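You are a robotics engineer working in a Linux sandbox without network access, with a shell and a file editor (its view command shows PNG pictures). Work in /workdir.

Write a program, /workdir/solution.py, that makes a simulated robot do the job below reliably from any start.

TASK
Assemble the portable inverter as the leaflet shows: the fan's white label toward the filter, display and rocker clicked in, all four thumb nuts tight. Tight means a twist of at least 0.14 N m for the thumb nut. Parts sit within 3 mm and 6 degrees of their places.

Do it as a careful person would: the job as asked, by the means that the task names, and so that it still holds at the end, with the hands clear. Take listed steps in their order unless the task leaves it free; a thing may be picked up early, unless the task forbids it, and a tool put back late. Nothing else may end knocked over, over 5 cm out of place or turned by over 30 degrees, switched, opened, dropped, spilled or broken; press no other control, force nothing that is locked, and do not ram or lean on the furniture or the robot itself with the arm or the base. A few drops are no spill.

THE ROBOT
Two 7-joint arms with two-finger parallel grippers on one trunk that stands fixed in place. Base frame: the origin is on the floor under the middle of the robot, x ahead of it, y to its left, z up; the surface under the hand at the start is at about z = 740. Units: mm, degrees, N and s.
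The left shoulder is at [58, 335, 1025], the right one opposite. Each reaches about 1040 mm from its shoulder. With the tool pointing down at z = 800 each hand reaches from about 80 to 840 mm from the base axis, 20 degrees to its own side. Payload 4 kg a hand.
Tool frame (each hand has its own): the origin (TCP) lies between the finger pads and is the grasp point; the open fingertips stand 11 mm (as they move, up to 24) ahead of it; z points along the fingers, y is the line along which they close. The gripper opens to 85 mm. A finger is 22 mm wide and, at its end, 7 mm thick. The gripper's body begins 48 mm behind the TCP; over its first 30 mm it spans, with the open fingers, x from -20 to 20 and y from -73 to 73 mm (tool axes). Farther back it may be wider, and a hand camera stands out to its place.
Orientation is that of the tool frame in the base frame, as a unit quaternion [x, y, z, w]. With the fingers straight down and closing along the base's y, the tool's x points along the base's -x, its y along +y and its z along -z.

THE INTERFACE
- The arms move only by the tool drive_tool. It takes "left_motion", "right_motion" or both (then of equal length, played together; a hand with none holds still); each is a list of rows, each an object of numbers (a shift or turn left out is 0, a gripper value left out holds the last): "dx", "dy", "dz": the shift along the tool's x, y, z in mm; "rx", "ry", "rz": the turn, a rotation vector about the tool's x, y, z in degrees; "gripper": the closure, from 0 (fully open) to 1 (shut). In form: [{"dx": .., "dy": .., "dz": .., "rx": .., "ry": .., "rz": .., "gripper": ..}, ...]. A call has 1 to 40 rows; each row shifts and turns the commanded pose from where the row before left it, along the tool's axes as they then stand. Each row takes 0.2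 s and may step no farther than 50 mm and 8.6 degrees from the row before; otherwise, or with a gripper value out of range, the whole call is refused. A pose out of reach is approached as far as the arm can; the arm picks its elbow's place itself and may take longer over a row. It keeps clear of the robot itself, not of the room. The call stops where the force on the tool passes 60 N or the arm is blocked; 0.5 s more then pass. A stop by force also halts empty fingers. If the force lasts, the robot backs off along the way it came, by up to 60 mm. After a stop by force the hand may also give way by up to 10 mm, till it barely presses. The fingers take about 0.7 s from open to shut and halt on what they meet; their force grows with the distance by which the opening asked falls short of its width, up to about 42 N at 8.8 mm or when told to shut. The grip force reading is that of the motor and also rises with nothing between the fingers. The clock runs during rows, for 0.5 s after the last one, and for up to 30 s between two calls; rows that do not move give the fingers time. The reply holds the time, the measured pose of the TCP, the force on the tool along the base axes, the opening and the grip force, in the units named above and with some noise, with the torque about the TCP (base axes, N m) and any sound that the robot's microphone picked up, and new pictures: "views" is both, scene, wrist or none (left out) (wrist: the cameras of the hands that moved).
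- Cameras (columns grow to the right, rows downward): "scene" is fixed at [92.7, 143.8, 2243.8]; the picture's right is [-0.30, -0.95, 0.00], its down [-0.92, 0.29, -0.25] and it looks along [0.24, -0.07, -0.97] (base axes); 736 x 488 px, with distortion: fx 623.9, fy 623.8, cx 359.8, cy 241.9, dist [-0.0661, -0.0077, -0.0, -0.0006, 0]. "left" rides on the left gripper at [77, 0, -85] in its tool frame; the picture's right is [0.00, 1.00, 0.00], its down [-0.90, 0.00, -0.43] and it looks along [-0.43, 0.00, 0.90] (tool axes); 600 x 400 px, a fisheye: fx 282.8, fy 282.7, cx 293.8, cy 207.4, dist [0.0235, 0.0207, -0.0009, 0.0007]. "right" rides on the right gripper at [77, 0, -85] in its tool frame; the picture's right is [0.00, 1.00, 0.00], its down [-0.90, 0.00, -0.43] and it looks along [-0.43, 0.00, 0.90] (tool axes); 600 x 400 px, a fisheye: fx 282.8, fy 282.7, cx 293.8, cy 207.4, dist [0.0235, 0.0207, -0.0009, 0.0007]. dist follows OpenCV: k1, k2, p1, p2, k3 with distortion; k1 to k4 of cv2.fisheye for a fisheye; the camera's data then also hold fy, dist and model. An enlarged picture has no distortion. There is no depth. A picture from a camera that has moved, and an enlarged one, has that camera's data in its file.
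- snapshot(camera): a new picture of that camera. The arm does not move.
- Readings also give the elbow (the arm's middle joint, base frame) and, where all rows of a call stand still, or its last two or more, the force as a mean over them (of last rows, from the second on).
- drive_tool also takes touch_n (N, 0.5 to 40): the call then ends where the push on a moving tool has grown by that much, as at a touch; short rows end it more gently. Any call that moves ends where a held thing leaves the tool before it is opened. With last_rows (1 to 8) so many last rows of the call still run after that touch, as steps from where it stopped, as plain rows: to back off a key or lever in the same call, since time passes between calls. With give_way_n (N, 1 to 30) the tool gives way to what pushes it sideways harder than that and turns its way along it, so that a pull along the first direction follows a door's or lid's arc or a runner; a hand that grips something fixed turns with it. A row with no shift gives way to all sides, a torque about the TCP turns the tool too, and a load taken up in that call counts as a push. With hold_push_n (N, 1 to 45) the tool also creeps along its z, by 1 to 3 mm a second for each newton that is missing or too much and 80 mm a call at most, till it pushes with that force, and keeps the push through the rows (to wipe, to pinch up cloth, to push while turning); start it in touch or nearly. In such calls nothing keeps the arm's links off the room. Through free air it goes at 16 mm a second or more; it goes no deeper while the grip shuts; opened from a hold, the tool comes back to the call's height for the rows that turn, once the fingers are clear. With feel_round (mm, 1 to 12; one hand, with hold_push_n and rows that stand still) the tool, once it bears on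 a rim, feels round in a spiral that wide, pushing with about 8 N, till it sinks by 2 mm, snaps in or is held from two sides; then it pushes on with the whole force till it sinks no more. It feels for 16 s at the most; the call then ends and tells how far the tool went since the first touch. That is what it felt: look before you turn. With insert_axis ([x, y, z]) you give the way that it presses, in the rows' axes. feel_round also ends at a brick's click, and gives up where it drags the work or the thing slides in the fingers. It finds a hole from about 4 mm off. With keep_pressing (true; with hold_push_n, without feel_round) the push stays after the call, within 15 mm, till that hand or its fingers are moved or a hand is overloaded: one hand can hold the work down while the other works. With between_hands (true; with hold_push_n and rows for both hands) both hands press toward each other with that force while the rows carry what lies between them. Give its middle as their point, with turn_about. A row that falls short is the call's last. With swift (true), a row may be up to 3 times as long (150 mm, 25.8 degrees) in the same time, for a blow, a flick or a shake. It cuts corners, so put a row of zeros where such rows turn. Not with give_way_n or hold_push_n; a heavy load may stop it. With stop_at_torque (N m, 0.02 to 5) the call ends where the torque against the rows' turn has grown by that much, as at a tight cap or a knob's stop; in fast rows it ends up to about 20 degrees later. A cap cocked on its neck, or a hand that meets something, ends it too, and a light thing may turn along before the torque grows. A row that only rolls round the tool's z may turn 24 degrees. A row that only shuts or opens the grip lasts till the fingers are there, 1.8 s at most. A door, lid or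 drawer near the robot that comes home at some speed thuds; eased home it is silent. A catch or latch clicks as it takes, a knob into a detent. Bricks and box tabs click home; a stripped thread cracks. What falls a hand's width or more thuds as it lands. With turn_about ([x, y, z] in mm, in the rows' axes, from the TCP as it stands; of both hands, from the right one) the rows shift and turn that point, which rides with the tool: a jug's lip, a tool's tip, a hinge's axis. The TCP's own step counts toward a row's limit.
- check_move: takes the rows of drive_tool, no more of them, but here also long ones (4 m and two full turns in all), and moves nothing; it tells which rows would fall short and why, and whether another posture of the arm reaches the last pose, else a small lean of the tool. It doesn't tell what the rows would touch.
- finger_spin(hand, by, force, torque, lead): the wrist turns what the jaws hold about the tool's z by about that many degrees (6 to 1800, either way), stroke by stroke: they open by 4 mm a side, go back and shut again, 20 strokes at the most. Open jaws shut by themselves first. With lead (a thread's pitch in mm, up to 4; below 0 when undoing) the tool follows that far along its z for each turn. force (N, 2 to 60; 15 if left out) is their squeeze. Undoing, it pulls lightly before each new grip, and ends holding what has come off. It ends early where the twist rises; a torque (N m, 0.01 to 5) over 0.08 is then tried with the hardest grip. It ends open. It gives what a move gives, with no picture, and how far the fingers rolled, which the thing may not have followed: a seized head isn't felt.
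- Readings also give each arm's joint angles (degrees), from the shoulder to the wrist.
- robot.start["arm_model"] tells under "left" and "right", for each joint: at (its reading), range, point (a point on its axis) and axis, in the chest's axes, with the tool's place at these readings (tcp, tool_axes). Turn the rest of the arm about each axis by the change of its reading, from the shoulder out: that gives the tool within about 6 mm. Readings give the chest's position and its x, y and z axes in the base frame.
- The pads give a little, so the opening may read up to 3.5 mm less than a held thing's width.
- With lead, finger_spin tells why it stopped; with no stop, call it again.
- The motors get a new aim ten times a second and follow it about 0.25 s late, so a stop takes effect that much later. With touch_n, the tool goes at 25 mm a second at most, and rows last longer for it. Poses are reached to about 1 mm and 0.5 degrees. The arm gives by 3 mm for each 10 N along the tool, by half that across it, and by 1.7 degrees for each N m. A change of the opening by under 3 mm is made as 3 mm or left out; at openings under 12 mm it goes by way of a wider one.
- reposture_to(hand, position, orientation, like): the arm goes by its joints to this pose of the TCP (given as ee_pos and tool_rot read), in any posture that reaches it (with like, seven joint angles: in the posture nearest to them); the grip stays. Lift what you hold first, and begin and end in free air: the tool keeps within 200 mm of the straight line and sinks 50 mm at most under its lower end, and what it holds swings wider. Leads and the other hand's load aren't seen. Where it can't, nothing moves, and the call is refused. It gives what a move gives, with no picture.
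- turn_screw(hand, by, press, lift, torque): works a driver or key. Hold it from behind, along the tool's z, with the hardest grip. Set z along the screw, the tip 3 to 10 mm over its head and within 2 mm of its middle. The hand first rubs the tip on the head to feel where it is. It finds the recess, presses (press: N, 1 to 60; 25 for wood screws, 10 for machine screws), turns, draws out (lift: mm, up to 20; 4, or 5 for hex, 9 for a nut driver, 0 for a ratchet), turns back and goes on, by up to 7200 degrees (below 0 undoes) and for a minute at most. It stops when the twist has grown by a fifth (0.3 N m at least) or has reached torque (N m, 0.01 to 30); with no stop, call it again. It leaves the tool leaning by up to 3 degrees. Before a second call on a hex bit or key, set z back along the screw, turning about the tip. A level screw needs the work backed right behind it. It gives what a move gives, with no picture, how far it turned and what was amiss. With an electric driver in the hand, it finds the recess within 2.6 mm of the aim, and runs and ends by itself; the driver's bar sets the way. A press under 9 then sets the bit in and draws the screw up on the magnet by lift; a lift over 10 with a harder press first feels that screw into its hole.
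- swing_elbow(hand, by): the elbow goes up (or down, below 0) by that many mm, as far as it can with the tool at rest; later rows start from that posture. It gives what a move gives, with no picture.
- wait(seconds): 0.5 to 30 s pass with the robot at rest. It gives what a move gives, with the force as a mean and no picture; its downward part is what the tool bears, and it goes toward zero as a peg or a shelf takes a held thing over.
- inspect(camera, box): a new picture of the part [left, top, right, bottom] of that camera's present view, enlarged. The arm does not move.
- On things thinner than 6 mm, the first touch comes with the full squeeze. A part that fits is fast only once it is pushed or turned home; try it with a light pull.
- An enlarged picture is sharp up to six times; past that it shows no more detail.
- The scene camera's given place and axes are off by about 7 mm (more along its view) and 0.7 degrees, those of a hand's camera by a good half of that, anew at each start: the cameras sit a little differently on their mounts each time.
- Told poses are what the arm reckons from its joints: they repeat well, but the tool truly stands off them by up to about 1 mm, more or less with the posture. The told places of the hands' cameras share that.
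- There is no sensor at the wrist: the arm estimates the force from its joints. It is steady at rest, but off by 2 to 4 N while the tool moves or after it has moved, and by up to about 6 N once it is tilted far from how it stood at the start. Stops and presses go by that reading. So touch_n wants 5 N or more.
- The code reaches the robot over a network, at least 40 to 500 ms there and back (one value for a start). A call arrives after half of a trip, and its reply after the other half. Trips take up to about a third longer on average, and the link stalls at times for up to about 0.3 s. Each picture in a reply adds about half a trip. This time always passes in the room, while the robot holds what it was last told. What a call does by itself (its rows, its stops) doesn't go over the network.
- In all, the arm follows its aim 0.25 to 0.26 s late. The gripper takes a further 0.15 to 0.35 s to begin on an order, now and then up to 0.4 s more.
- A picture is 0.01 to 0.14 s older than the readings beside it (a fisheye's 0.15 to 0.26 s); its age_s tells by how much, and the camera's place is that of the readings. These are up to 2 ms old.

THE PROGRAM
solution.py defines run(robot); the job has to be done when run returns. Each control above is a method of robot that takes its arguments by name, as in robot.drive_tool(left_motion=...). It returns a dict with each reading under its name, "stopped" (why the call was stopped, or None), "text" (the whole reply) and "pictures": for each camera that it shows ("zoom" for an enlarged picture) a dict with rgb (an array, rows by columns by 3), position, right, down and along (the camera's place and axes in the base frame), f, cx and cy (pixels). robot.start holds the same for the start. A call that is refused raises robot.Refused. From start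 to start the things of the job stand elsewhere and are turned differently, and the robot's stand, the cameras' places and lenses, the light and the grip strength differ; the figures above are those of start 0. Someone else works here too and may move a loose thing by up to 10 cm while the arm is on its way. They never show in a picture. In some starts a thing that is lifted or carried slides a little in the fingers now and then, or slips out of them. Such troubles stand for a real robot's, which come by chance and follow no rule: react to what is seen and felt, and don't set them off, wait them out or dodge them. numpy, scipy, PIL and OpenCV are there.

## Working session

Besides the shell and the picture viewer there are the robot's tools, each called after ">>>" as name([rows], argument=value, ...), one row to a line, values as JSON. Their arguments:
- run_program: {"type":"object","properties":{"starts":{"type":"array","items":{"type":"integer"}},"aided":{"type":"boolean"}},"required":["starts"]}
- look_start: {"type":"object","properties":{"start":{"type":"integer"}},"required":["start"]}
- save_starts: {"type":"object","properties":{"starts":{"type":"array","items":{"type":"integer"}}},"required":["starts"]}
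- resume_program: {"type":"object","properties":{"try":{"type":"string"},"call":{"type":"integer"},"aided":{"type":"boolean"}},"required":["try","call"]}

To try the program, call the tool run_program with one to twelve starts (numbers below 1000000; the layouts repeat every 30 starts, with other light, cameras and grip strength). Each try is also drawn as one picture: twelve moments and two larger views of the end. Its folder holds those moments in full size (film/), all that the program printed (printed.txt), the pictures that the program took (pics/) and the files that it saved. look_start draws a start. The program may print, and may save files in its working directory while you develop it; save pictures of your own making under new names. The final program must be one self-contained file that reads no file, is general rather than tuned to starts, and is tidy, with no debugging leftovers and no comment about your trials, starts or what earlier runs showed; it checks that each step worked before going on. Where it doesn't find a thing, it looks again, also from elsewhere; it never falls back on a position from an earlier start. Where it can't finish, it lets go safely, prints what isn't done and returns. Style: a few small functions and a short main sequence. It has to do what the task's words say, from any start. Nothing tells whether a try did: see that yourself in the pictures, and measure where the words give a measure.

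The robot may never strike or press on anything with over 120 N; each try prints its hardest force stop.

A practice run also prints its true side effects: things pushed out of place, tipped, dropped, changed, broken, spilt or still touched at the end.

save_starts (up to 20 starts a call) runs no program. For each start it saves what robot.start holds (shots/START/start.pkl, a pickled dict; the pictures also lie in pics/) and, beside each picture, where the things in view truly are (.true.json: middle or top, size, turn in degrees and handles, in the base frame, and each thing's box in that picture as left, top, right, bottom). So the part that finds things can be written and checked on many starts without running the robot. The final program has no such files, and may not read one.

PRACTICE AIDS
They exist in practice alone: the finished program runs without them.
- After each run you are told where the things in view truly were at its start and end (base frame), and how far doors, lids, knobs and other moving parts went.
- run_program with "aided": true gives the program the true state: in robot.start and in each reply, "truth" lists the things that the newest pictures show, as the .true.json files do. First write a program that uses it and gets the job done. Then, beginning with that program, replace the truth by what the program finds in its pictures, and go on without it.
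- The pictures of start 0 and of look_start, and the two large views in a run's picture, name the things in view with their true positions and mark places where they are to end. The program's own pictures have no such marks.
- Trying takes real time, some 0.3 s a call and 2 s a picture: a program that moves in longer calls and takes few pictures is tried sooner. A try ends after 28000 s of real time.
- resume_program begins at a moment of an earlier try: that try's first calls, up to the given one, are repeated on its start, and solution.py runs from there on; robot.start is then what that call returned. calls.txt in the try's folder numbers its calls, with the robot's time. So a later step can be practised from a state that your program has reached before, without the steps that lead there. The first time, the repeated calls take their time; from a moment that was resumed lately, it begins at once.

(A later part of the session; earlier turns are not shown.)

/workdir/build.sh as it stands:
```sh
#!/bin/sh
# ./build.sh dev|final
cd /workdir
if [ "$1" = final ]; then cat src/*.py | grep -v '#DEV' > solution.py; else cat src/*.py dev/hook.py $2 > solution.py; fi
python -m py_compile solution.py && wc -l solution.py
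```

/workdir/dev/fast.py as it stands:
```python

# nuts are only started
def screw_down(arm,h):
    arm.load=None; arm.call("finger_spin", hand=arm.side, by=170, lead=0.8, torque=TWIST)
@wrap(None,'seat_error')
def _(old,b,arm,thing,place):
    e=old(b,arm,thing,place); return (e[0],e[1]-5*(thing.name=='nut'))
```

View /tmp/a.png

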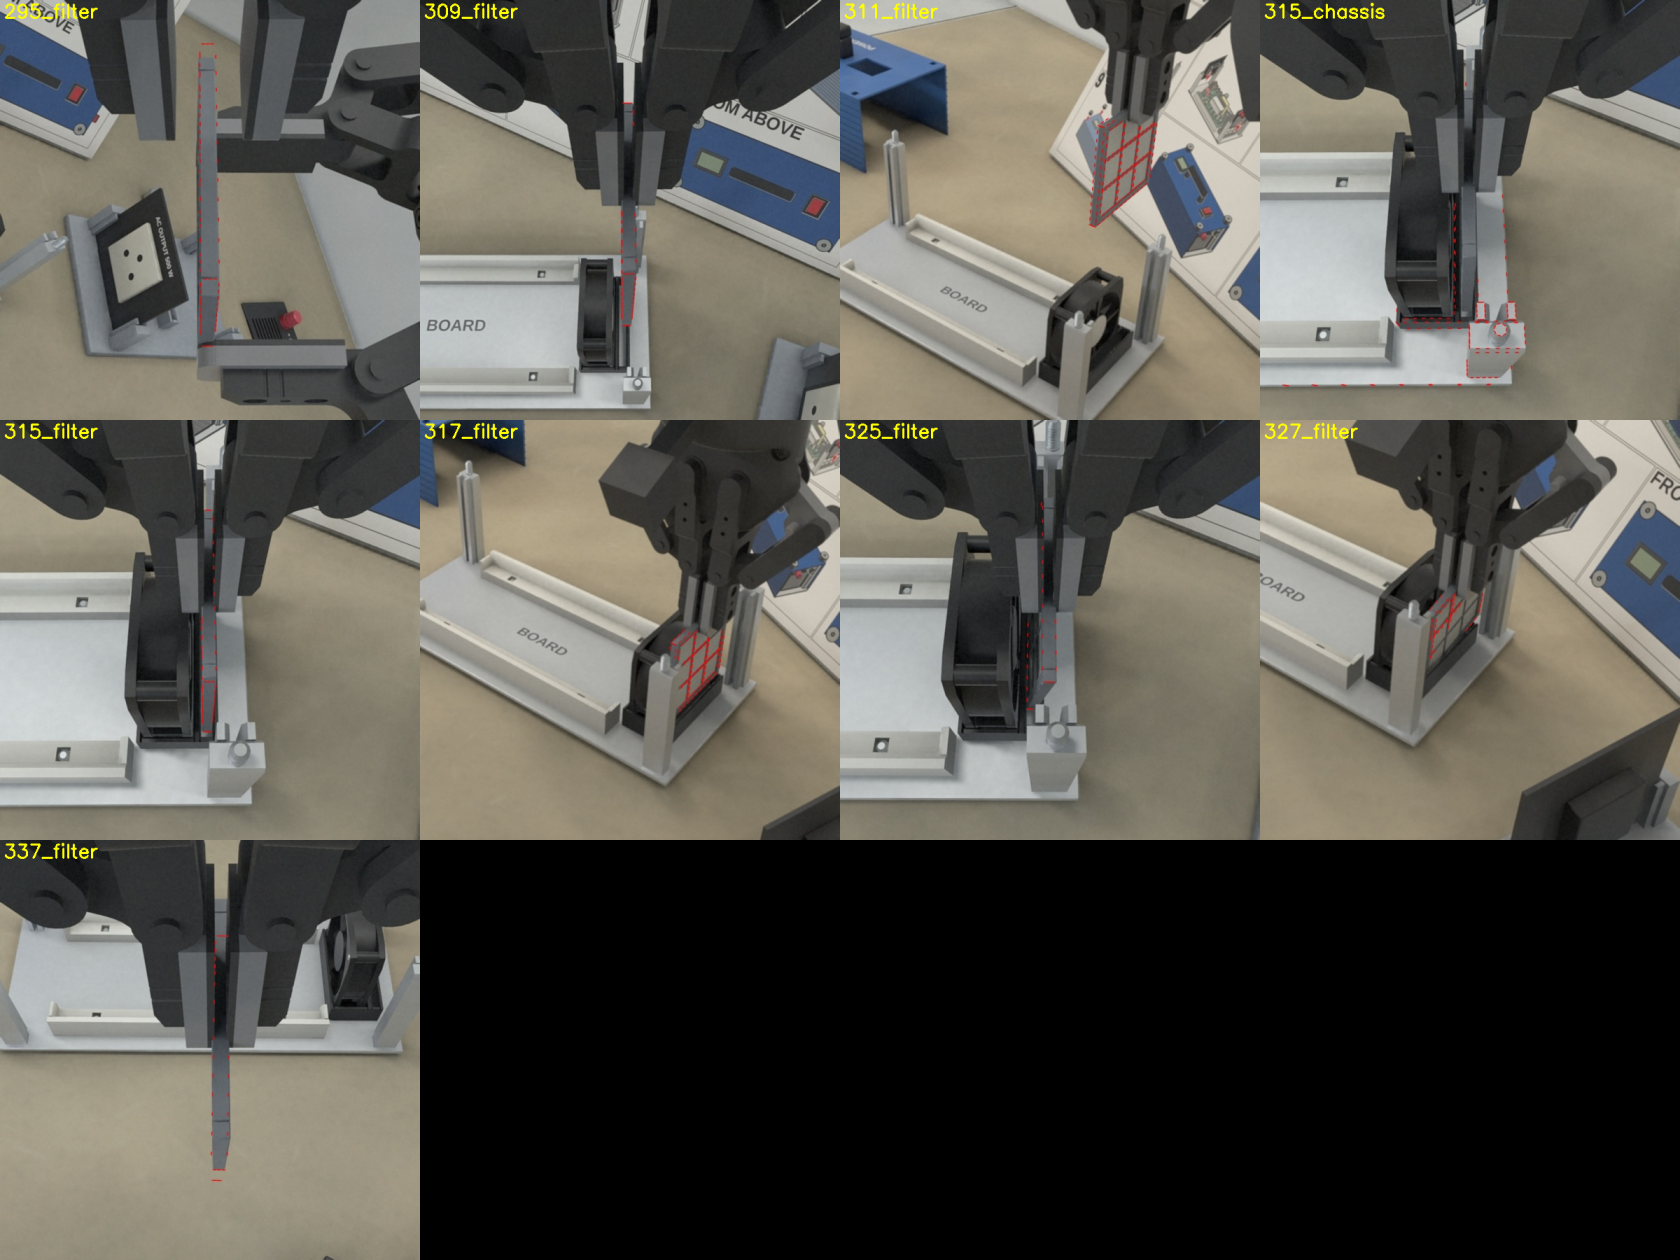

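```bash
cd /workdir && ./build.sh dev dev/fast.py; rm -rf /tmp/src_042; cp -r src /tmp/src_042
```

```text
2308 solution.py
```

>>> run_program(starts=[361,362,363,365,367,368,369,373,382,383,385,377])

```text
start 361: the program ran to its end; ended at 1194 s after 753 calls; force stops 0; side effects: none; picture: runs/042_start361/film.png
truly, at the start (base frame, mm): inverter chassis middle [645.0, -20.0, 786.0], turned 83.0 degrees; board rail middle [539.0, -79.0, 749.0], turned -86.0 degrees; board rail middle [472.0, -13.0, 749.0], turned -88.0 degrees; tested circuit board middle [468.0, 280.0, 764.0], turned -1.0 degrees; case fan middle [520.0, -237.0, 770.0], turned -75.0 degrees; air filter middle [637.0, -277.0, 777.0], turned -94.0 degrees; louvred end plate middle [722.0, -271.0, 755.0], turned -4.0 degrees; outlet end plate middle [640.0, -225.0, 785.0], turned -94.0 degrees; inverter cover middle [657.0, 312.0, 795.0], turned 117.0 degrees; thumb nut middle [586.0, -509.0, 746.0], turned -3.0 degrees; thumb nut middle [721.0, -441.0, 746.0], turned -48.0 degrees; thumb nut middle [512.0, -477.0, 746.0], turned -74.0 degrees; thumb nut middle [517.0, -404.0, 746.0], turned 130.0 degrees; display module middle [527.0, -546.0, 749.0], turned -8.0 degrees; power rocker middle [501.0, -322.0, 751.0], turned -120.0 degrees; plate stand middle [637.0, -277.0, 758.0], turned -94.0 degrees
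truly, at the end (base frame, mm): inverter chassis middle [645.0, -20.0, 786.0], turned 83.0 degrees; board rail middle [605.0, -23.0, 755.0], turned 83.0 degrees; board rail middle [683.0, -33.0, 755.0], turned -97.0 degrees; tested circuit board middle [645.0, -27.0, 778.0], turned -7.0 degrees; case fan middle [657.0, 75.0, 776.0], turned -167.0 degrees; air filter middle [659.0, 92.0, 776.0], turned -97.0 degrees; louvred end plate middle [661.0, 107.0, 784.0], turned 83.0 degrees; outlet end plate middle [631.0, -135.0, 784.0], turned 83.0 degrees; inverter cover middle [646.0, -20.0, 801.0], turned 83.0 degrees; thumb nut middle [581.0, -132.0, 835.0], turned -142.0 degrees; thumb nut middle [679.0, -144.0, 835.0], turned 170.0 degrees; thumb nut middle [709.0, 92.0, 835.0], turned 112.0 degrees; thumb nut middle [611.0, 104.0, 835.0], turned -41.0 degrees; display module middle [636.0, -99.0, 823.0], turned -97.0 degrees; power rocker middle [656.0, 60.0, 824.0], turned 83.0 degrees; plate stand middle [637.0, -277.0, 758.0], turned -94.0 degrees

start 362: the program ran to its end; ended at 906 s after 626 calls; force stops 0; side effects: none; picture: runs/042_start362/film.png
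truly, at the start (base frame, mm): inverter chassis middle [523.0, -58.0, 786.0], turned -95.0 degrees; board rail middle [425.0, -9.0, 749.0], turned 88.0 degrees; board rail middle [359.0, -57.0, 749.0], turned 75.0 degrees; tested circuit board middle [427.0, 268.0, 764.0], turned 133.0 degrees; case fan middle [391.0, -234.0, 770.0], turned -98.0 degrees; air filter middle [593.0, -305.0, 777.0], turned -86.0 degrees; louvred end plate middle [506.0, -312.0, 754.0], turned -176.0 degrees; outlet end plate middle [590.0, -253.0, 785.0], turned -86.0 degrees; inverter cover middle [601.0, 277.0, 795.0], turned -89.0 degrees; thumb nut middle [425.0, -481.0, 746.0], turned 63.0 degrees; thumb nut middle [375.0, -363.0, 746.0], turned 21.0 degrees; thumb nut middle [636.0, -21.0, 746.0], turned -163.0 degrees; thumb nut middle [676.0, -90.0, 746.0], turned -143.0 degrees; display module middle [518.0, -469.0, 749.0], turned -109.0 degrees; power rocker middle [623.0, -455.0, 751.0], turned -159.0 degrees; plate stand middle [593.0, -305.0, 758.0], turned -86.0 degrees
truly, at the end (base frame, mm): inverter chassis middle [523.0, -58.0, 786.0], turned -95.0 degrees; board rail middle [563.0, -54.0, 755.0], turned -95.0 degrees; board rail middle [485.0, -47.0, 755.0], turned 85.0 degrees; tested circuit board middle [524.0, -51.0, 778.0], turned 176.0 degrees; case fan middle [515.0, -154.0, 776.0], turned 27.0 degrees; air filter middle [514.0, -170.0, 776.0], turned -95.0 degrees; louvred end plate middle [513.0, -186.0, 784.0], turned -95.0 degrees; outlet end plate middle [533.0, 57.0, 784.0], turned -95.0 degrees; inverter cover middle [524.0, -59.0, 801.0], turned -95.0 degrees; thumb nut middle [582.0, 56.0, 835.0], turned -69.0 degrees; thumb nut middle [464.0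, -173.0, 835.0], turned -120.0 degrees; thumb nut middle [484.0, 64.0, 835.0], turned 25.0 degrees; thumb nut middle [563.0, -181.0, 835.0], turned 49.0 degrees; display module middle [530.0, 21.0, 823.0], turned -95.0 degrees; power rocker middle [517.0, -139.0, 824.0], turned -95.0 degrees; plate stand middle [593.0, -305.0, 758.0], turned -86.0 degrees

start 363: the program ran to its end; ended at 941 s after 610 calls; force stops 0; side effects: none; picture: runs/042_start363/film.png
truly, at the start (base frame, mm): inverter chassis middle [529.0, -59.0, 786.0], turned -69.0 degrees; board rail middle [376.0, -56.0, 749.0], turned -81.0 degrees; board rail middle [291.0, -14.0, 749.0], turned 97.0 degrees; tested circuit board middle [359.0, 150.0, 764.0], turned 92.0 degrees; case fan middle [364.0, -260.0, 770.0], turned -94.0 degrees; air filter middle [489.0, -314.0, 777.0], turned -79.0 degrees; louvred end plate middle [536.0, -405.0, 755.0], turned -79.0 degrees; outlet end plate middle [479.0, -264.0, 785.0], turned -79.0 degrees; inverter cover middle [546.0, 313.0, 795.0], turned -99.0 degrees; thumb nut middle [477.0, -503.0, 746.0], turned -18.0 degrees; thumb nut middle [709.0, -304.0, 746.0], turned 176.0 degrees; thumb nut middle [277.0, -151.0, 746.0], turned -24.0 degrees; thumb nut middle [371.0, -388.0, 746.0], turned 134.0 degrees; display module middle [333.0, -199.0, 749.0], turned 10.0 degrees; power rocker middle [354.0, -519.0, 751.0], turned -155.0 degrees; plate stand middle [489.0, -314.0, 758.0], turned -79.0 degrees
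truly, at the end (base frame, mm): inverter chassis middle [529.0, -59.0, 786.0], turned -69.0 degrees; board rail middle [563.0, -37.0, 755.0], turned -69.0 degrees; board rail middle [490.0, -65.0, 755.0], turned 111.0 degrees; tested circuit board middle [527.0, -51.0, 778.0], turned -159.0 degrees; case fan middle [564.0, -148.0, 776.0], turned 51.0 degrees; air filter middle [569.0, -163.0, 776.0], turned -69.0 degrees; louvred end plate middle [575.0, -179.0, 784.0], turned -69.0 degrees; outlet end plate middle [488.0, 49.0, 784.0], turned -69.0 degrees; inverter cover middle [529.0, -58.0, 801.0], turned -69.0 degrees; thumb nut middle [533.0, 70.0, 835.0], turned -131.0 degrees; thumb nut middle [618.0, -152.0, 835.0], turned 7.0 degrees; thumb nut middle [440.0, 35.0, 835.0], turned 166.0 degrees; thumb nut middle [525.0, -188.0, 835.0], turned -9.0 degrees; display module middle [501.0, 17.0, 823.0], turned 111.0 degrees; power rocker middle [558.0, -132.0, 824.0], turned -69.0 degrees; plate stand middle [489.0, -314.0, 758.0], turned -79.0 degrees

start 365: the program ran to its end; ended at 1065 s after 717 calls; force stops 0; side effects: none; picture: runs/042_start365/film.png
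truly, at the start (base frame, mm): inverter chassis middle [627.0, 85.0, 786.0], turned -73.0 degrees; board rail middle [484.0, 108.0, 749.0], turned -101.0 degrees; board rail middle [397.0, 152.0, 749.0], turned -89.0 degrees; tested circuit board middle [457.0, 311.0, 764.0], turned -93.0 degrees; case fan middle [474.0, -95.0, 770.0], turned -96.0 degrees; air filter middle [633.0, -158.0, 777.0], turned -90.0 degrees; louvred end plate middle [500.0, -224.0, 750.0], turned -161.0 degrees; outlet end plate middle [633.0, -107.0, 785.0], turned -90.0 degrees; inverter cover middle [625.0, 515.0, 795.0], turned 59.0 degrees; thumb nut middle [620.0, -376.0, 746.0], turned 84.0 degrees; thumb nut middle [419.0, -242.0, 746.0], turned -149.0 degrees; thumb nut middle [722.0, -102.0, 746.0], turned -55.0 degrees; thumb nut middle [492.0, -406.0, 746.0], turned 92.0 degrees; display module middle [483.0, -18.0, 749.0], turned -167.0 degrees; power rocker middle [414.0, -31.0, 751.0], turned 68.0 degrees; plate stand middle [633.0, -158.0, 758.0], turned -90.0 degrees
truly, at the end (base frame, mm): inverter chassis middle [608.0, 84.0, 786.0], turned -81.0 degrees; board rail middle [645.0, 98.0, 755.0], turned -81.0 degrees; board rail middle [568.0, 85.0, 755.0], turned 99.0 degrees; tested circuit board middle [607.0, 91.0, 778.0], turned -171.0 degrees; case fan middle [623.0, -11.0, 776.0], turned -11.0 degrees; air filter middle [625.0, -28.0, 776.0], turned -81.0 degrees; louvred end plate middle [628.0, -43.0, 784.0], turned -81.0 degrees; outlet end plate middle [590.0, 198.0, 784.0], turned -81.0 degrees; inverter cover middle [608.0, 83.0, 801.0], turned -81.0 degrees; thumb nut middle [578.0, -42.0, 835.0], turned -90.0 degrees; thumb nut middle [541.0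, 194.0, 835.0], turned 34.0 degrees; thumb nut middle [675.0, -26.0, 835.0], turned 124.0 degrees; thumb nut middle [639.0, 209.0, 835.0], turned -85.0 degrees; display module middle [595.0, 162.0, 823.0], turned 99.0 degrees; power rocker middle [620.0, 4.0, 824.0], turned 98.0 degrees; plate stand middle [633.0, -158.0, 758.0], turned -90.0 degrees

start 367: the program ran to its end; ended at 1482 s after 787 calls; force stops 0; side effects: none; picture: runs/042_start367/film.png
truly, at the start (base frame, mm): inverter chassis middle [570.0, 121.0, 786.0], turned -105.0 degrees; board rail middle [430.0, 143.0, 749.0], turned 88.0 degrees; board rail middle [358.0, 58.0, 749.0], turned 74.0 degrees; tested circuit board middle [388.0, 383.0, 764.0], turned 159.0 degrees; case fan middle [405.0, -102.0, 770.0], turned -91.0 degrees; air filter middle [561.0, -140.0, 777.0], turned -102.0 degrees; louvred end plate middle [568.0, -246.0, 755.0], turned -102.0 degrees; outlet end plate middle [571.0, -90.0, 785.0], turned -102.0 degrees; inverter cover middle [562.0, 439.0, 795.0], turned 89.0 degrees; thumb nut middle [663.0, -214.0, 746.0], turned -23.0 degrees; thumb nut middle [462.0, -336.0, 746.0], turned -121.0 degrees; thumb nut middle [426.0, 12.0, 746.0], turned 64.0 degrees; thumb nut middle [350.0, -159.0, 746.0], turned 147.0 degrees; display module middle [434.0, -212.0, 749.0], turned -88.0 degrees; power rocker middle [484.0, -434.0, 751.0], turned -7.0 degrees; plate stand middle [561.0, -140.0, 758.0], turned -102.0 degrees
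truly, at the end (base frame, mm): inverter chassis middle [571.0, 121.0, 786.0], turned -105.0 degrees; board rail middle [611.0, 118.0, 755.0], turned -105.0 degrees; board rail middle [536.0, 139.0, 755.0], turned 75.0 degrees; tested circuit board middle [573.0, 128.0, 778.0], turned 164.0 degrees; case fan middle [546.0, 29.0, 776.0], turned 14.0 degrees; air filter middle [542.0, 13.0, 776.0], turned -105.0 degrees; louvred end plate middle [537.0, -2.0, 784.0], turned -105.0 degrees; outlet end plate middle [602.0, 233.0, 784.0], turned -106.0 degrees; inverter cover middle [572.0, 122.0, 801.0], turned -105.0 degrees; thumb nut middle [492.0, 19.0, 835.0], turned -165.0 degrees; thumb nut middle [650.0, 223.0, 835.0], turned 69.0 degrees; thumb nut middle [587.0, -7.0, 835.0], turned -108.0 degrees; thumb nut middle [554.0, 249.0, 835.0], turned 68.0 degrees; display module middle [593.0, 199.0, 823.0], turned -105.0 degrees; power rocker middle [551.0, 44.0, 824.0], turned 75.0 degrees; plate stand middle [561.0, -140.0, 758.0], turned -102.0 degrees

start 368: the program ran to its end; ended at 2103 s after 1053 calls; force stops 0; side effects: none; picture: runs/042_start368/film.png
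truly, at the start (base frame, mm): inverter chassis middle [617.0, 84.0, 786.0], turned 123.0 degrees; board rail middle [470.0, 96.0, 749.0], turned -91.0 degrees; board rail middle [400.0, 163.0, 749.0], turned -65.0 degrees; tested circuit board middle [478.0, 414.0, 764.0], turned 146.0 degrees; case fan middle [404.0, 27.0, 770.0], turned -71.0 degrees; air filter middle [633.0, -158.0, 777.0], turned -90.0 degrees; louvred end plate middle [580.0, -319.0, 750.0], turned 60.0 degrees; outlet end plate middle [633.0, -107.0, 785.0], turned -90.0 degrees; inverter cover middle [658.0, 457.0, 795.0], turned -81.0 degrees; thumb nut middle [383.0, -127.0, 746.0], turned -114.0 degrees; thumb nut middle [483.0, -99.0, 746.0], turned 67.0 degrees; thumb nut middle [811.0, -199.0, 746.0], turned 40.0 degrees; thumb nut middle [499.0, -144.0, 746.0], turned 168.0 degrees; display module middle [413.0, -228.0, 749.0], turned -36.0 degrees; power rocker middle [472.0, -423.0, 751.0], turned 4.0 degrees; plate stand middle [633.0, -158.0, 758.0], turned -90.0 degrees
truly, at the end (base frame, mm): inverter chassis middle [591.0, 87.0, 786.0], turned 110.0 degrees; board rail middle [558.0, 66.0, 755.0], turned 110.0 degrees; board rail middle [631.0, 92.0, 755.0], turned -70.0 degrees; tested circuit board middle [594.0, 78.0, 778.0], turned 20.0 degrees; case fan middle [559.0, 177.0, 776.0], turned -137.0 degrees; air filter middle [553.0, 192.0, 776.0], turned -70.0 degrees; louvred end plate middle [548.0, 207.0, 784.0], turned 110.0 degrees; outlet end plate middle [631.0, -22.0, 784.0], turned 110.0 degrees; inverter cover middle [592.0, 87.0, 801.0], turned 110.0 degrees; thumb nut middle [598.0, 215.0, 835.0], turned 75.0 degrees; thumb nut middle [504.0, 182.0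, 835.0], turned 16.0 degrees; thumb nut middle [585.0, -42.0, 835.0], turned -105.0 degrees; thumb nut middle [678.0, -9.0, 835.0], turned -6.0 degrees; display module middle [619.0, 12.0, 823.0], turned 110.0 degrees; power rocker middle [564.0, 162.0, 824.0], turned -70.0 degrees; plate stand middle [633.0, -158.0, 758.0], turned -90.0 degrees

start 369: the program ran to its end; ended at 1305 s after 806 calls; force stops 0; side effects: none; picture: runs/042_start369/film.png
truly, at the start (base frame, mm): inverter chassis middle [624.0, 49.0, 786.0], turned 89.0 degrees; board rail middle [459.0, -76.0, 749.0], turned 87.0 degrees; board rail middle [472.0, 145.0, 749.0], turned 84.0 degrees; tested circuit board middle [504.0, 354.0, 764.0], turned -11.0 degrees; case fan middle [518.0, -157.0, 770.0], turned -85.0 degrees; air filter middle [698.0, -214.0, 777.0], turned -96.0 degrees; louvred end plate middle [528.0, -329.0, 750.0], turned 120.0 degrees; outlet end plate middle [703.0, -163.0, 785.0], turned -96.0 degrees; inverter cover middle [725.0, 383.0, 795.0], turned 18.0 degrees; thumb nut middle [554.0, -449.0, 746.0], turned -156.0 degrees; thumb nut middle [429.0, -307.0, 746.0], turned -135.0 degrees; thumb nut middle [518.0, 48.0, 746.0], turned 1.0 degrees; thumb nut middle [721.0, -368.0, 746.0], turned 60.0 degrees; display module middle [580.0, -229.0, 749.0], turned 42.0 degrees; power rocker middle [652.0, -346.0, 751.0], turned 43.0 degrees; plate stand middle [698.0, -214.0, 758.0], turned -96.0 degrees
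truly, at the end (base frame, mm): inverter chassis middle [624.0, 49.0, 786.0], turned 90.0 degrees; board rail middle [663.0, 41.0, 755.0], turned -91.0 degrees; board rail middle [584.0, 42.0, 755.0], turned 89.0 degrees; tested circuit board middle [624.0, 41.0, 778.0], turned -1.0 degrees; case fan middle [624.0, 145.0, 776.0], turned -159.0 degrees; air filter middle [625.0, 162.0, 776.0], turned -90.0 degrees; louvred end plate middle [625.0, 177.0, 784.0], turned 89.0 degrees; outlet end plate middle [623.0, -67.0, 784.0], turned 90.0 degrees; inverter cover middle [624.0, 49.0, 801.0], turned 90.0 degrees; thumb nut middle [573.0, -69.0, 835.0], turned 24.0 degrees; thumb nut middle [674.0, 168.0, 835.0], turned 55.0 degrees; thumb nut middle [575.0, 169.0, 835.0], turned -139.0 degrees; thumb nut middle [672.0, -70.0, 835.0], turned -19.0 degrees; display module middle [624.0, -31.0, 823.0], turned -90.0 degrees; power rocker middle [625.0, 129.0, 824.0], turned 91.0 degrees; plate stand middle [698.0, -214.0, 758.0], turned -96.0 degrees

start 373: the program ran to its end; ended at 1430 s after 840 calls; force stops 0; side effects: none; picture: runs/042_start373/film.png
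truly, at the start (base frame, mm): inverter chassis middle [632.0, 148.0, 786.0], turned -93.0 degrees; board rail middle [502.0, 121.0, 749.0], turned -91.0 degrees; board rail middle [453.0, 109.0, 749.0], turned 96.0 degrees; tested circuit board middle [509.0, 439.0, 764.0], turned -177.0 degrees; case fan middle [535.0, -93.0, 770.0], turned -58.0 degrees; air filter middle [687.0, -155.0, 777.0], turned -66.0 degrees; louvred end plate middle [729.0, -248.0, 755.0], turned -66.0 degrees; outlet end plate middle [666.0, -108.0, 785.0], turned -66.0 degrees; inverter cover middle [723.0, 470.0, 795.0], turned 34.0 degrees; thumb nut middle [653.0, -20.0, 746.0], turned -16.0 degrees; thumb nut middle [497.0, -24.0, 746.0], turned -80.0 degrees; thumb nut middle [737.0, 103.0, 746.0], turned -176.0 degrees; thumb nut middle [452.0, -267.0, 746.0], turned 24.0 degrees; display module middle [463.0, -147.0, 749.0], turned 95.0 degrees; power rocker middle [583.0, -309.0, 751.0], turned 64.0 degrees; plate stand middle [687.0, -155.0, 758.0], turned -66.0 degrees
truly, at the end (base frame, mm): inverter chassis middle [632.0, 148.0, 786.0], turned -93.0 degrees; board rail middle [671.0, 154.0, 755.0], turned -93.0 degrees; board rail middle [593.0, 158.0, 755.0], turned 87.0 degrees; tested circuit board middle [632.0, 156.0, 778.0], turned 177.0 degrees; case fan middle [627.0, 52.0, 776.0], turned 24.0 degrees; air filter middle [625.0, 35.0, 776.0], turned -93.0 degrees; louvred end plate middle [625.0, 20.0, 784.0], turned -93.0 degrees; outlet end plate middle [638.0, 264.0, 784.0], turned -93.0 degrees; inverter cover middle [632.0, 148.0, 801.0], turned -93.0 degrees; thumb nut middle [675.0, 26.0, 835.0], turned 173.0 degrees; thumb nut middle [576.0, 32.0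, 835.0], turned 111.0 degrees; thumb nut middle [589.0, 269.0, 835.0], turned 17.0 degrees; thumb nut middle [687.0, 264.0, 835.0], turned -157.0 degrees; display module middle [637.0, 228.0, 823.0], turned 87.0 degrees; power rocker middle [628.0, 69.0, 824.0], turned 88.0 degrees; plate stand middle [687.0, -155.0, 758.0], turned -66.0 degrees

start 382: the program ran to its end; ended at 1266 s after 796 calls; force stops 0; side effects: none; picture: runs/042_start382/film.png
truly, at the start (base frame, mm): inverter chassis middle [694.0, 166.0, 786.0], turned -75.0 degrees; board rail middle [555.0, 152.0, 749.0], turned -101.0 degrees; board rail middle [475.0, 90.0, 749.0], turned -83.0 degrees; tested circuit board middle [518.0, 401.0, 764.0], turned -171.0 degrees; case fan middle [517.0, -112.0, 770.0], turned -100.0 degrees; air filter middle [694.0, -125.0, 777.0], turned -90.0 degrees; louvred end plate middle [534.0, -376.0, 750.0], turned -148.0 degrees; outlet end plate middle [694.0, -74.0, 785.0], turned -90.0 degrees; inverter cover middle [739.0, 495.0, 795.0], turned -96.0 degrees; thumb nut middle [595.0, -100.0, 746.0], turned 72.0 degrees; thumb nut middle [534.0, -169.0, 746.0], turned 92.0 degrees; thumb nut middle [610.0, -252.0, 746.0], turned 143.0 degrees; thumb nut middle [603.0, -200.0, 746.0], turned -114.0 degrees; display module middle [668.0, -338.0, 749.0], turned 170.0 degrees; power rocker middle [788.0, -51.0, 751.0], turned 131.0 degrees; plate stand middle [694.0, -125.0, 758.0], turned -90.0 degrees
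truly, at the end (base frame, mm): inverter chassis middle [660.0, 178.0, 786.0], turned -91.0 degrees; board rail middle [699.0, 185.0, 755.0], turned -91.0 degrees; board rail middle [621.0, 186.0, 755.0], turned 89.0 degrees; tested circuit board middle [660.0, 186.0, 778.0], turned 179.0 degrees; case fan middle [658.0, 82.0, 776.0], turned 30.0 degrees; air filter middle [658.0, 65.0, 776.0], turned -91.0 degrees; louvred end plate middle [658.0, 50.0, 784.0], turned -91.0 degrees; outlet end plate middle [662.0, 294.0, 784.0], turned -91.0 degrees; inverter cover middle [661.0, 178.0, 801.0], turned -91.0 degrees; thumb nut middle [707.0, 58.0, 835.0], turned -115.0 degrees; thumb nut middle [613.0, 298.0, 835.0], turned -96.0 degrees; thumb nut middle [712.0, 296.0, 835.0], turned -40.0 degrees; thumb nut middle [608.0, 60.0, 835.0], turned 58.0 degrees; display module middle [662.0, 258.0, 823.0], turned -91.0 degrees; power rocker middle [659.0, 98.0, 824.0], turned -92.0 degrees; plate stand middle [694.0, -126.0, 758.0], turned -90.0 degrees

start 383: the program ran to its end; ended at 1103 s after 716 calls; force stops 0; side effects: none; picture: runs/042_start383/film.png
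truly, at the start (base frame, mm): inverter chassis middle [682.0, 87.0, 786.0], turned -91.0 degrees; board rail middle [549.0, 171.0, 749.0], turned -121.0 degrees; board rail middle [446.0, 102.0, 749.0], turned 91.0 degrees; tested circuit board middle [482.0, 369.0, 764.0], turned -27.0 degrees; case fan middle [551.0, -79.0, 770.0], turned -83.0 degrees; air filter middle [670.0, -160.0, 777.0], turned -95.0 degrees; louvred end plate middle [479.0, -344.0, 750.0], turned 133.0 degrees; outlet end plate middle [675.0, -109.0, 785.0], turned -95.0 degrees; inverter cover middle [643.0, 409.0, 795.0], turned -93.0 degrees; thumb nut middle [788.0, -138.0, 746.0], turned 98.0 degrees; thumb nut middle [446.0, -110.0, 746.0], turned 6.0 degrees; thumb nut middle [545.0, -239.0, 746.0], turned 177.0 degrees; thumb nut middle [795.0, -256.0, 746.0], turned 132.0 degrees; display module middle [662.0, -371.0, 749.0], turned 146.0 degrees; power rocker middle [491.0, 1.0, 751.0], turned 147.0 degrees; plate stand middle [670.0, -160.0, 758.0], turned -95.0 degrees
truly, at the end (base frame, mm): inverter chassis middle [667.0, 74.0, 786.0], turned -99.0 degrees; board rail middle [707.0, 76.0, 755.0], turned -99.0 degrees; board rail middle [630.0, 88.0, 755.0], turned 81.0 degrees; tested circuit board middle [669.0, 82.0, 778.0], turned 171.0 degrees; case fan middle [652.0, -21.0, 776.0], turned -40.0 degrees; air filter middle [649.0, -37.0, 776.0], turned -99.0 degrees; louvred end plate middle [647.0, -53.0, 784.0], turned -99.0 degrees; outlet end plate middle [685.0, 188.0, 784.0], turned -99.0 degrees; inverter cover middle [668.0, 74.0, 801.0], turned -99.0 degrees; thumb nut middle [697.0, -51.0, 835.0], turned -76.0 degrees; thumb nut middle [637.0, 199.0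, 835.0], turned -169.0 degrees; thumb nut middle [599.0, -36.0, 835.0], turned 29.0 degrees; thumb nut middle [735.0, 184.0, 835.0], turned 105.0 degrees; display module middle [680.0, 153.0, 823.0], turned 81.0 degrees; power rocker middle [655.0, -5.0, 824.0], turned 81.0 degrees; plate stand middle [670.0, -160.0, 758.0], turned -95.0 degrees

start 385: the program ran to its end; ended at 912 s after 652 calls; force stops 0; side effects: none; picture: runs/042_start385/film.png
truly, at the start (base frame, mm): inverter chassis middle [521.0, -20.0, 786.0], turned -84.0 degrees; board rail middle [395.0, 50.0, 749.0], turned 106.0 degrees; board rail middle [329.0, -10.0, 749.0], turned -88.0 degrees; tested circuit board middle [426.0, 323.0, 764.0], turned -176.0 degrees; case fan middle [485.0, -195.0, 770.0], turned -92.0 degrees; air filter middle [608.0, -267.0, 777.0], turned -80.0 degrees; louvred end plate middle [664.0, -446.0, 750.0], turned -124.0 degrees; outlet end plate middle [599.0, -216.0, 785.0], turned -80.0 degrees; inverter cover middle [724.0, 384.0, 795.0], turned -162.0 degrees; thumb nut middle [388.0, -251.0, 746.0], turned 68.0 degrees; thumb nut middle [459.0, -422.0, 746.0], turned -147.0 degrees; thumb nut middle [471.0, -342.0, 746.0], turned -34.0 degrees; thumb nut middle [359.0, -333.0, 746.0], turned 12.0 degrees; display module middle [385.0, -124.0, 749.0], turned -167.0 degrees; power rocker middle [382.0, -421.0, 751.0], turned -175.0 degrees; plate stand middle [608.0, -267.0, 758.0], turned -80.0 degrees
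truly, at the end (base frame, mm): inverter chassis middle [521.0, -20.0, 786.0], turned -84.0 degrees; board rail middle [559.0, -8.0, 755.0], turned -84.0 degrees; board rail middle [481.0, -16.0, 755.0], turned 96.0 degrees; tested circuit board middle [520.0, -12.0, 778.0], turned -174.0 degrees; case fan middle [530.0, -115.0, 776.0], turned -19.0 degrees; air filter middle [532.0, -132.0, 776.0], turned -84.0 degrees; louvred end plate middle [534.0, -147.0, 784.0], turned -84.0 degrees; outlet end plate middle [509.0, 95.0, 784.0], turned -84.0 degrees; inverter cover middle [521.0, -20.0, 801.0], turned -84.0 degrees; thumb nut middle [582.0, -133.0, 835.0], turned -102.0 degrees; thumb nut middle [558.0, 103.0, 835.0], turned 103.0 degrees; thumb nut middle [460.0, 93.0, 835.0], turned -177.0 degrees; thumb nut middle [484.0, -143.0, 835.0], turned -156.0 degrees; display module middle [513.0, 59.0, 823.0], turned 96.0 degrees; power rocker middle [530.0, -100.0, 824.0], turned -84.0 degrees; plate stand middle [608.0, -267.0, 758.0], turned -80.0 degrees

start 377: the program ran to its end; ended at 1658 s after 981 calls; force stops 0; side effects: none; picture: runs/042_start377/film.png
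truly, at the start (base frame, mm): inverter chassis middle [502.0, 98.0, 786.0], turned 86.0 degrees; board rail middle [339.0, 142.0, 749.0], turned -57.0 degrees; board rail middle [324.0, -39.0, 749.0], turned 105.0 degrees; tested circuit board middle [384.0, 440.0, 764.0], turned 10.0 degrees; case fan middle [426.0, -72.0, 770.0], turned -83.0 degrees; air filter middle [553.0, -164.0, 777.0], turned -82.0 degrees; louvred end plate middle [412.0, -183.0, 744.0], turned -159.0 degrees; outlet end plate middle [547.0, -113.0, 785.0], turned -82.0 degrees; inverter cover middle [529.0, 456.0, 795.0], turned -99.0 degrees; thumb nut middle [371.0, -154.0, 746.0], turned 78.0 degrees; thumb nut middle [372.0, -232.0, 746.0], turned -81.0 degrees; thumb nut middle [401.0, -314.0, 746.0], turned 162.0 degrees; thumb nut middle [598.0, -282.0, 746.0], turned 153.0 degrees; display module middle [326.0, -390.0, 749.0], turned -14.0 degrees; power rocker middle [618.0, 36.0, 751.0], turned 2.0 degrees; inverter leaflet middle [782.0, 108.0, 873.0], turned -101.0 degrees
truly, at the end (base frame, mm): inverter chassis middle [497.0, 99.0, 786.0], turned 82.0 degrees; board rail middle [457.0, 96.0, 755.0], turned 82.0 degrees; board rail middle [535.0, 85.0, 755.0], turned -98.0 degrees; tested circuit board middle [497.0, 91.0, 778.0], turned -8.0 degrees; case fan middle [510.0, 194.0, 776.0], turned -168.0 degrees; air filter middle [512.0, 210.0, 776.0], turned -98.0 degrees; louvred end plate middle [514.0, 226.0, 784.0], turned 82.0 degrees; outlet end plate middle [482.0, -16.0, 784.0], turned 82.0 degrees; inverter cover middle [498.0, 99.0, 801.0], turned 82.0 degrees; thumb nut middle [463.0, 223.0, 835.0], turned -70.0 degrees; thumb nut middle [530.0, -26.0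, 835.0], turned 107.0 degrees; thumb nut middle [432.0, -13.0, 835.0], turned -11.0 degrees; thumb nut middle [562.0, 210.0, 835.0], turned -14.0 degrees; display module middle [487.0, 20.0, 823.0], turned -98.0 degrees; power rocker middle [508.0, 178.0, 824.0], turned 83.0 degrees; plate stand middle [553.0, -164.0, 758.0], turned -82.0 degrees
```

```bash
cd /workdir && Q=1 python dev/sum.py '042*' | cut -c1-1100 | head -150
```

```text
## 042_start361 L1
rocker@452 [r31 t0] !the rocker is not where it should be <reach_for>look_at>refit> | !The inverter is assembled. | !== END call=753 t=1194.0 real=1297 cpu=88
## 042_start362 L2
!The inverter is assembled. | !== END call=626 t=906.0 real=1105 cpu=74
## 042_start363 L3
!The inverter is assembled. | !== END call=610 t=941.1 real=1083 cpu=65
## 042_start365 L5
rocker@461 [r24 t0] !feel ~'snap' H(0.2,-0.7,-0.2) E(-1.4,-0.0) | !The inverter is assembled. | !== END call=717 t=1064.9 real=1240 cpu=81
## 042_start367 L7
louvre@287 [r58 t6] !~'thud' !LEFT !the louvre slipped from the fingers <feel_to>drive>call> | !The inverter is assembled. | !== END call=787 t=1481.5 real=1504 cpu=94
## 042_start368 L8
board@252 [l51 t0] !the board is not where it should be <reach_for>look_at>refit> | louvre@375 [r58 t1] [l58 t30] !feel H(2.6,3.3,0.3) E(4.8,-2.7) [l2 t1] [l14 t34] [l58 t45] !the fingers did not close on the louvre <take_hold>reach_for>close_on> | nut@697 [l22 t0] !LEFT !the nut slipped from the fingers <feel_to>drive>call> | !The inverter is assembled. | !== END call=1053 t=2102.7 real=2094 cpu=238
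## 042_start369 L9
board@220 [l51 t15] !~'thud' !LEFT !the board slipped from the fingers <travel>swing_to>call> | nut@602 [r22 t0] !LEFT !the nut slipped from the fingers <feel_to>drive>call> | !The inverter is assembled. | !== END call=806 t=1305.4 real=1381 cpu=121
## 042_start373 L13
rail@84 [l16 t0] !the rail is not where it should be <reach_for>look_at>refit> | board@262 [l51 t0] !LEFT !the board slipped from the fingers <feel_to>drive>call> | nut@713 [r22 t0] [l22 t0] !NOT-IN(2.3,4.2,6.7) [l22 t21] [l22 t1] H(0.2,-0.0,4.1) r170 E(0.7,4.6) | !The inverter is assembled. | !== END call=839 t=1430.3 real=1543 cpu=129
## 042_start377 L17
rail@89 [r16 t0] !~'thud' !LEFT !the rail slipped from the fingers <travel>swing_to>call> | rail@143 [l16 t3] !feel H(3.6,6.4,1.6) E(6.9,0.3) [l16 t0] H(-0.0,-0.4,-0.5) E(-1.8,-1.6) | fan@291 [l20 t15] !feel H(0.4,-0.5,-0.1) E(-1.6,-2.0) | louvre@470 [r2 t38] !LEFT !the fingers did not close on the louvre <take_hold>reach_for>close_on> | !The inverter is assembled. | !== END call=980 t=1658.2 real=1803 cpu=210
## 042_start382 L22
!The inverter is assembled. | !== END call=796 t=1265.9 real=1380 cpu=104
## 042_start383 L23
!The inverter is assembled. | !== END call=716 t=1103.2 real=1214 cpu=78
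## 042_start385 L25
!The inverter is assembled. | !== END call=652 t=911.7 real=1085 cpu=72
```

```bash
cd /workdir && wc -l src/* && cat build.sh && cat dev/fast.py && ls runs | tail -20
```

```text
   191 src/a_geometry.py
   264 src/b_models.py
   235 src/c_edges.py
   253 src/d_find.py
   163 src/e_arm.py
   363 src/f_bench.py
   208 src/g_plan.py
   252 src/h_steps.py
   267 src/i_job.py
  2196 total
#!/bin/sh
# ./build.sh dev|final
cd /workdir
if [ "$1" = final ]; then cat src/*.py | grep -v '#DEV' > solution.py; else cat src/*.py dev/hook.py $2 > solution.py; fi
python -m py_compile solution.py && wc -l solution.py

# nuts are only started
def screw_down(arm,h):
    arm.load=None; arm.call("finger_spin", hand=arm.side, by=170, lead=0.8, torque=TWIST)
@wrap(None,'seat_error')
def _(old,b,arm,thing,place):
    e=old(b,arm,thing,place); return (e[0],e[1]-5*(thing.name=='nut'))
041_start336
041_start347
041_start351
041_start355
041_start356
041_start357
041_start358
041_start359
042_start361
042_start362
042_start363
042_start365
042_start367
042_start368
042_start369
042_start373
042_start377
042_start382
042_start383
042_start385
```

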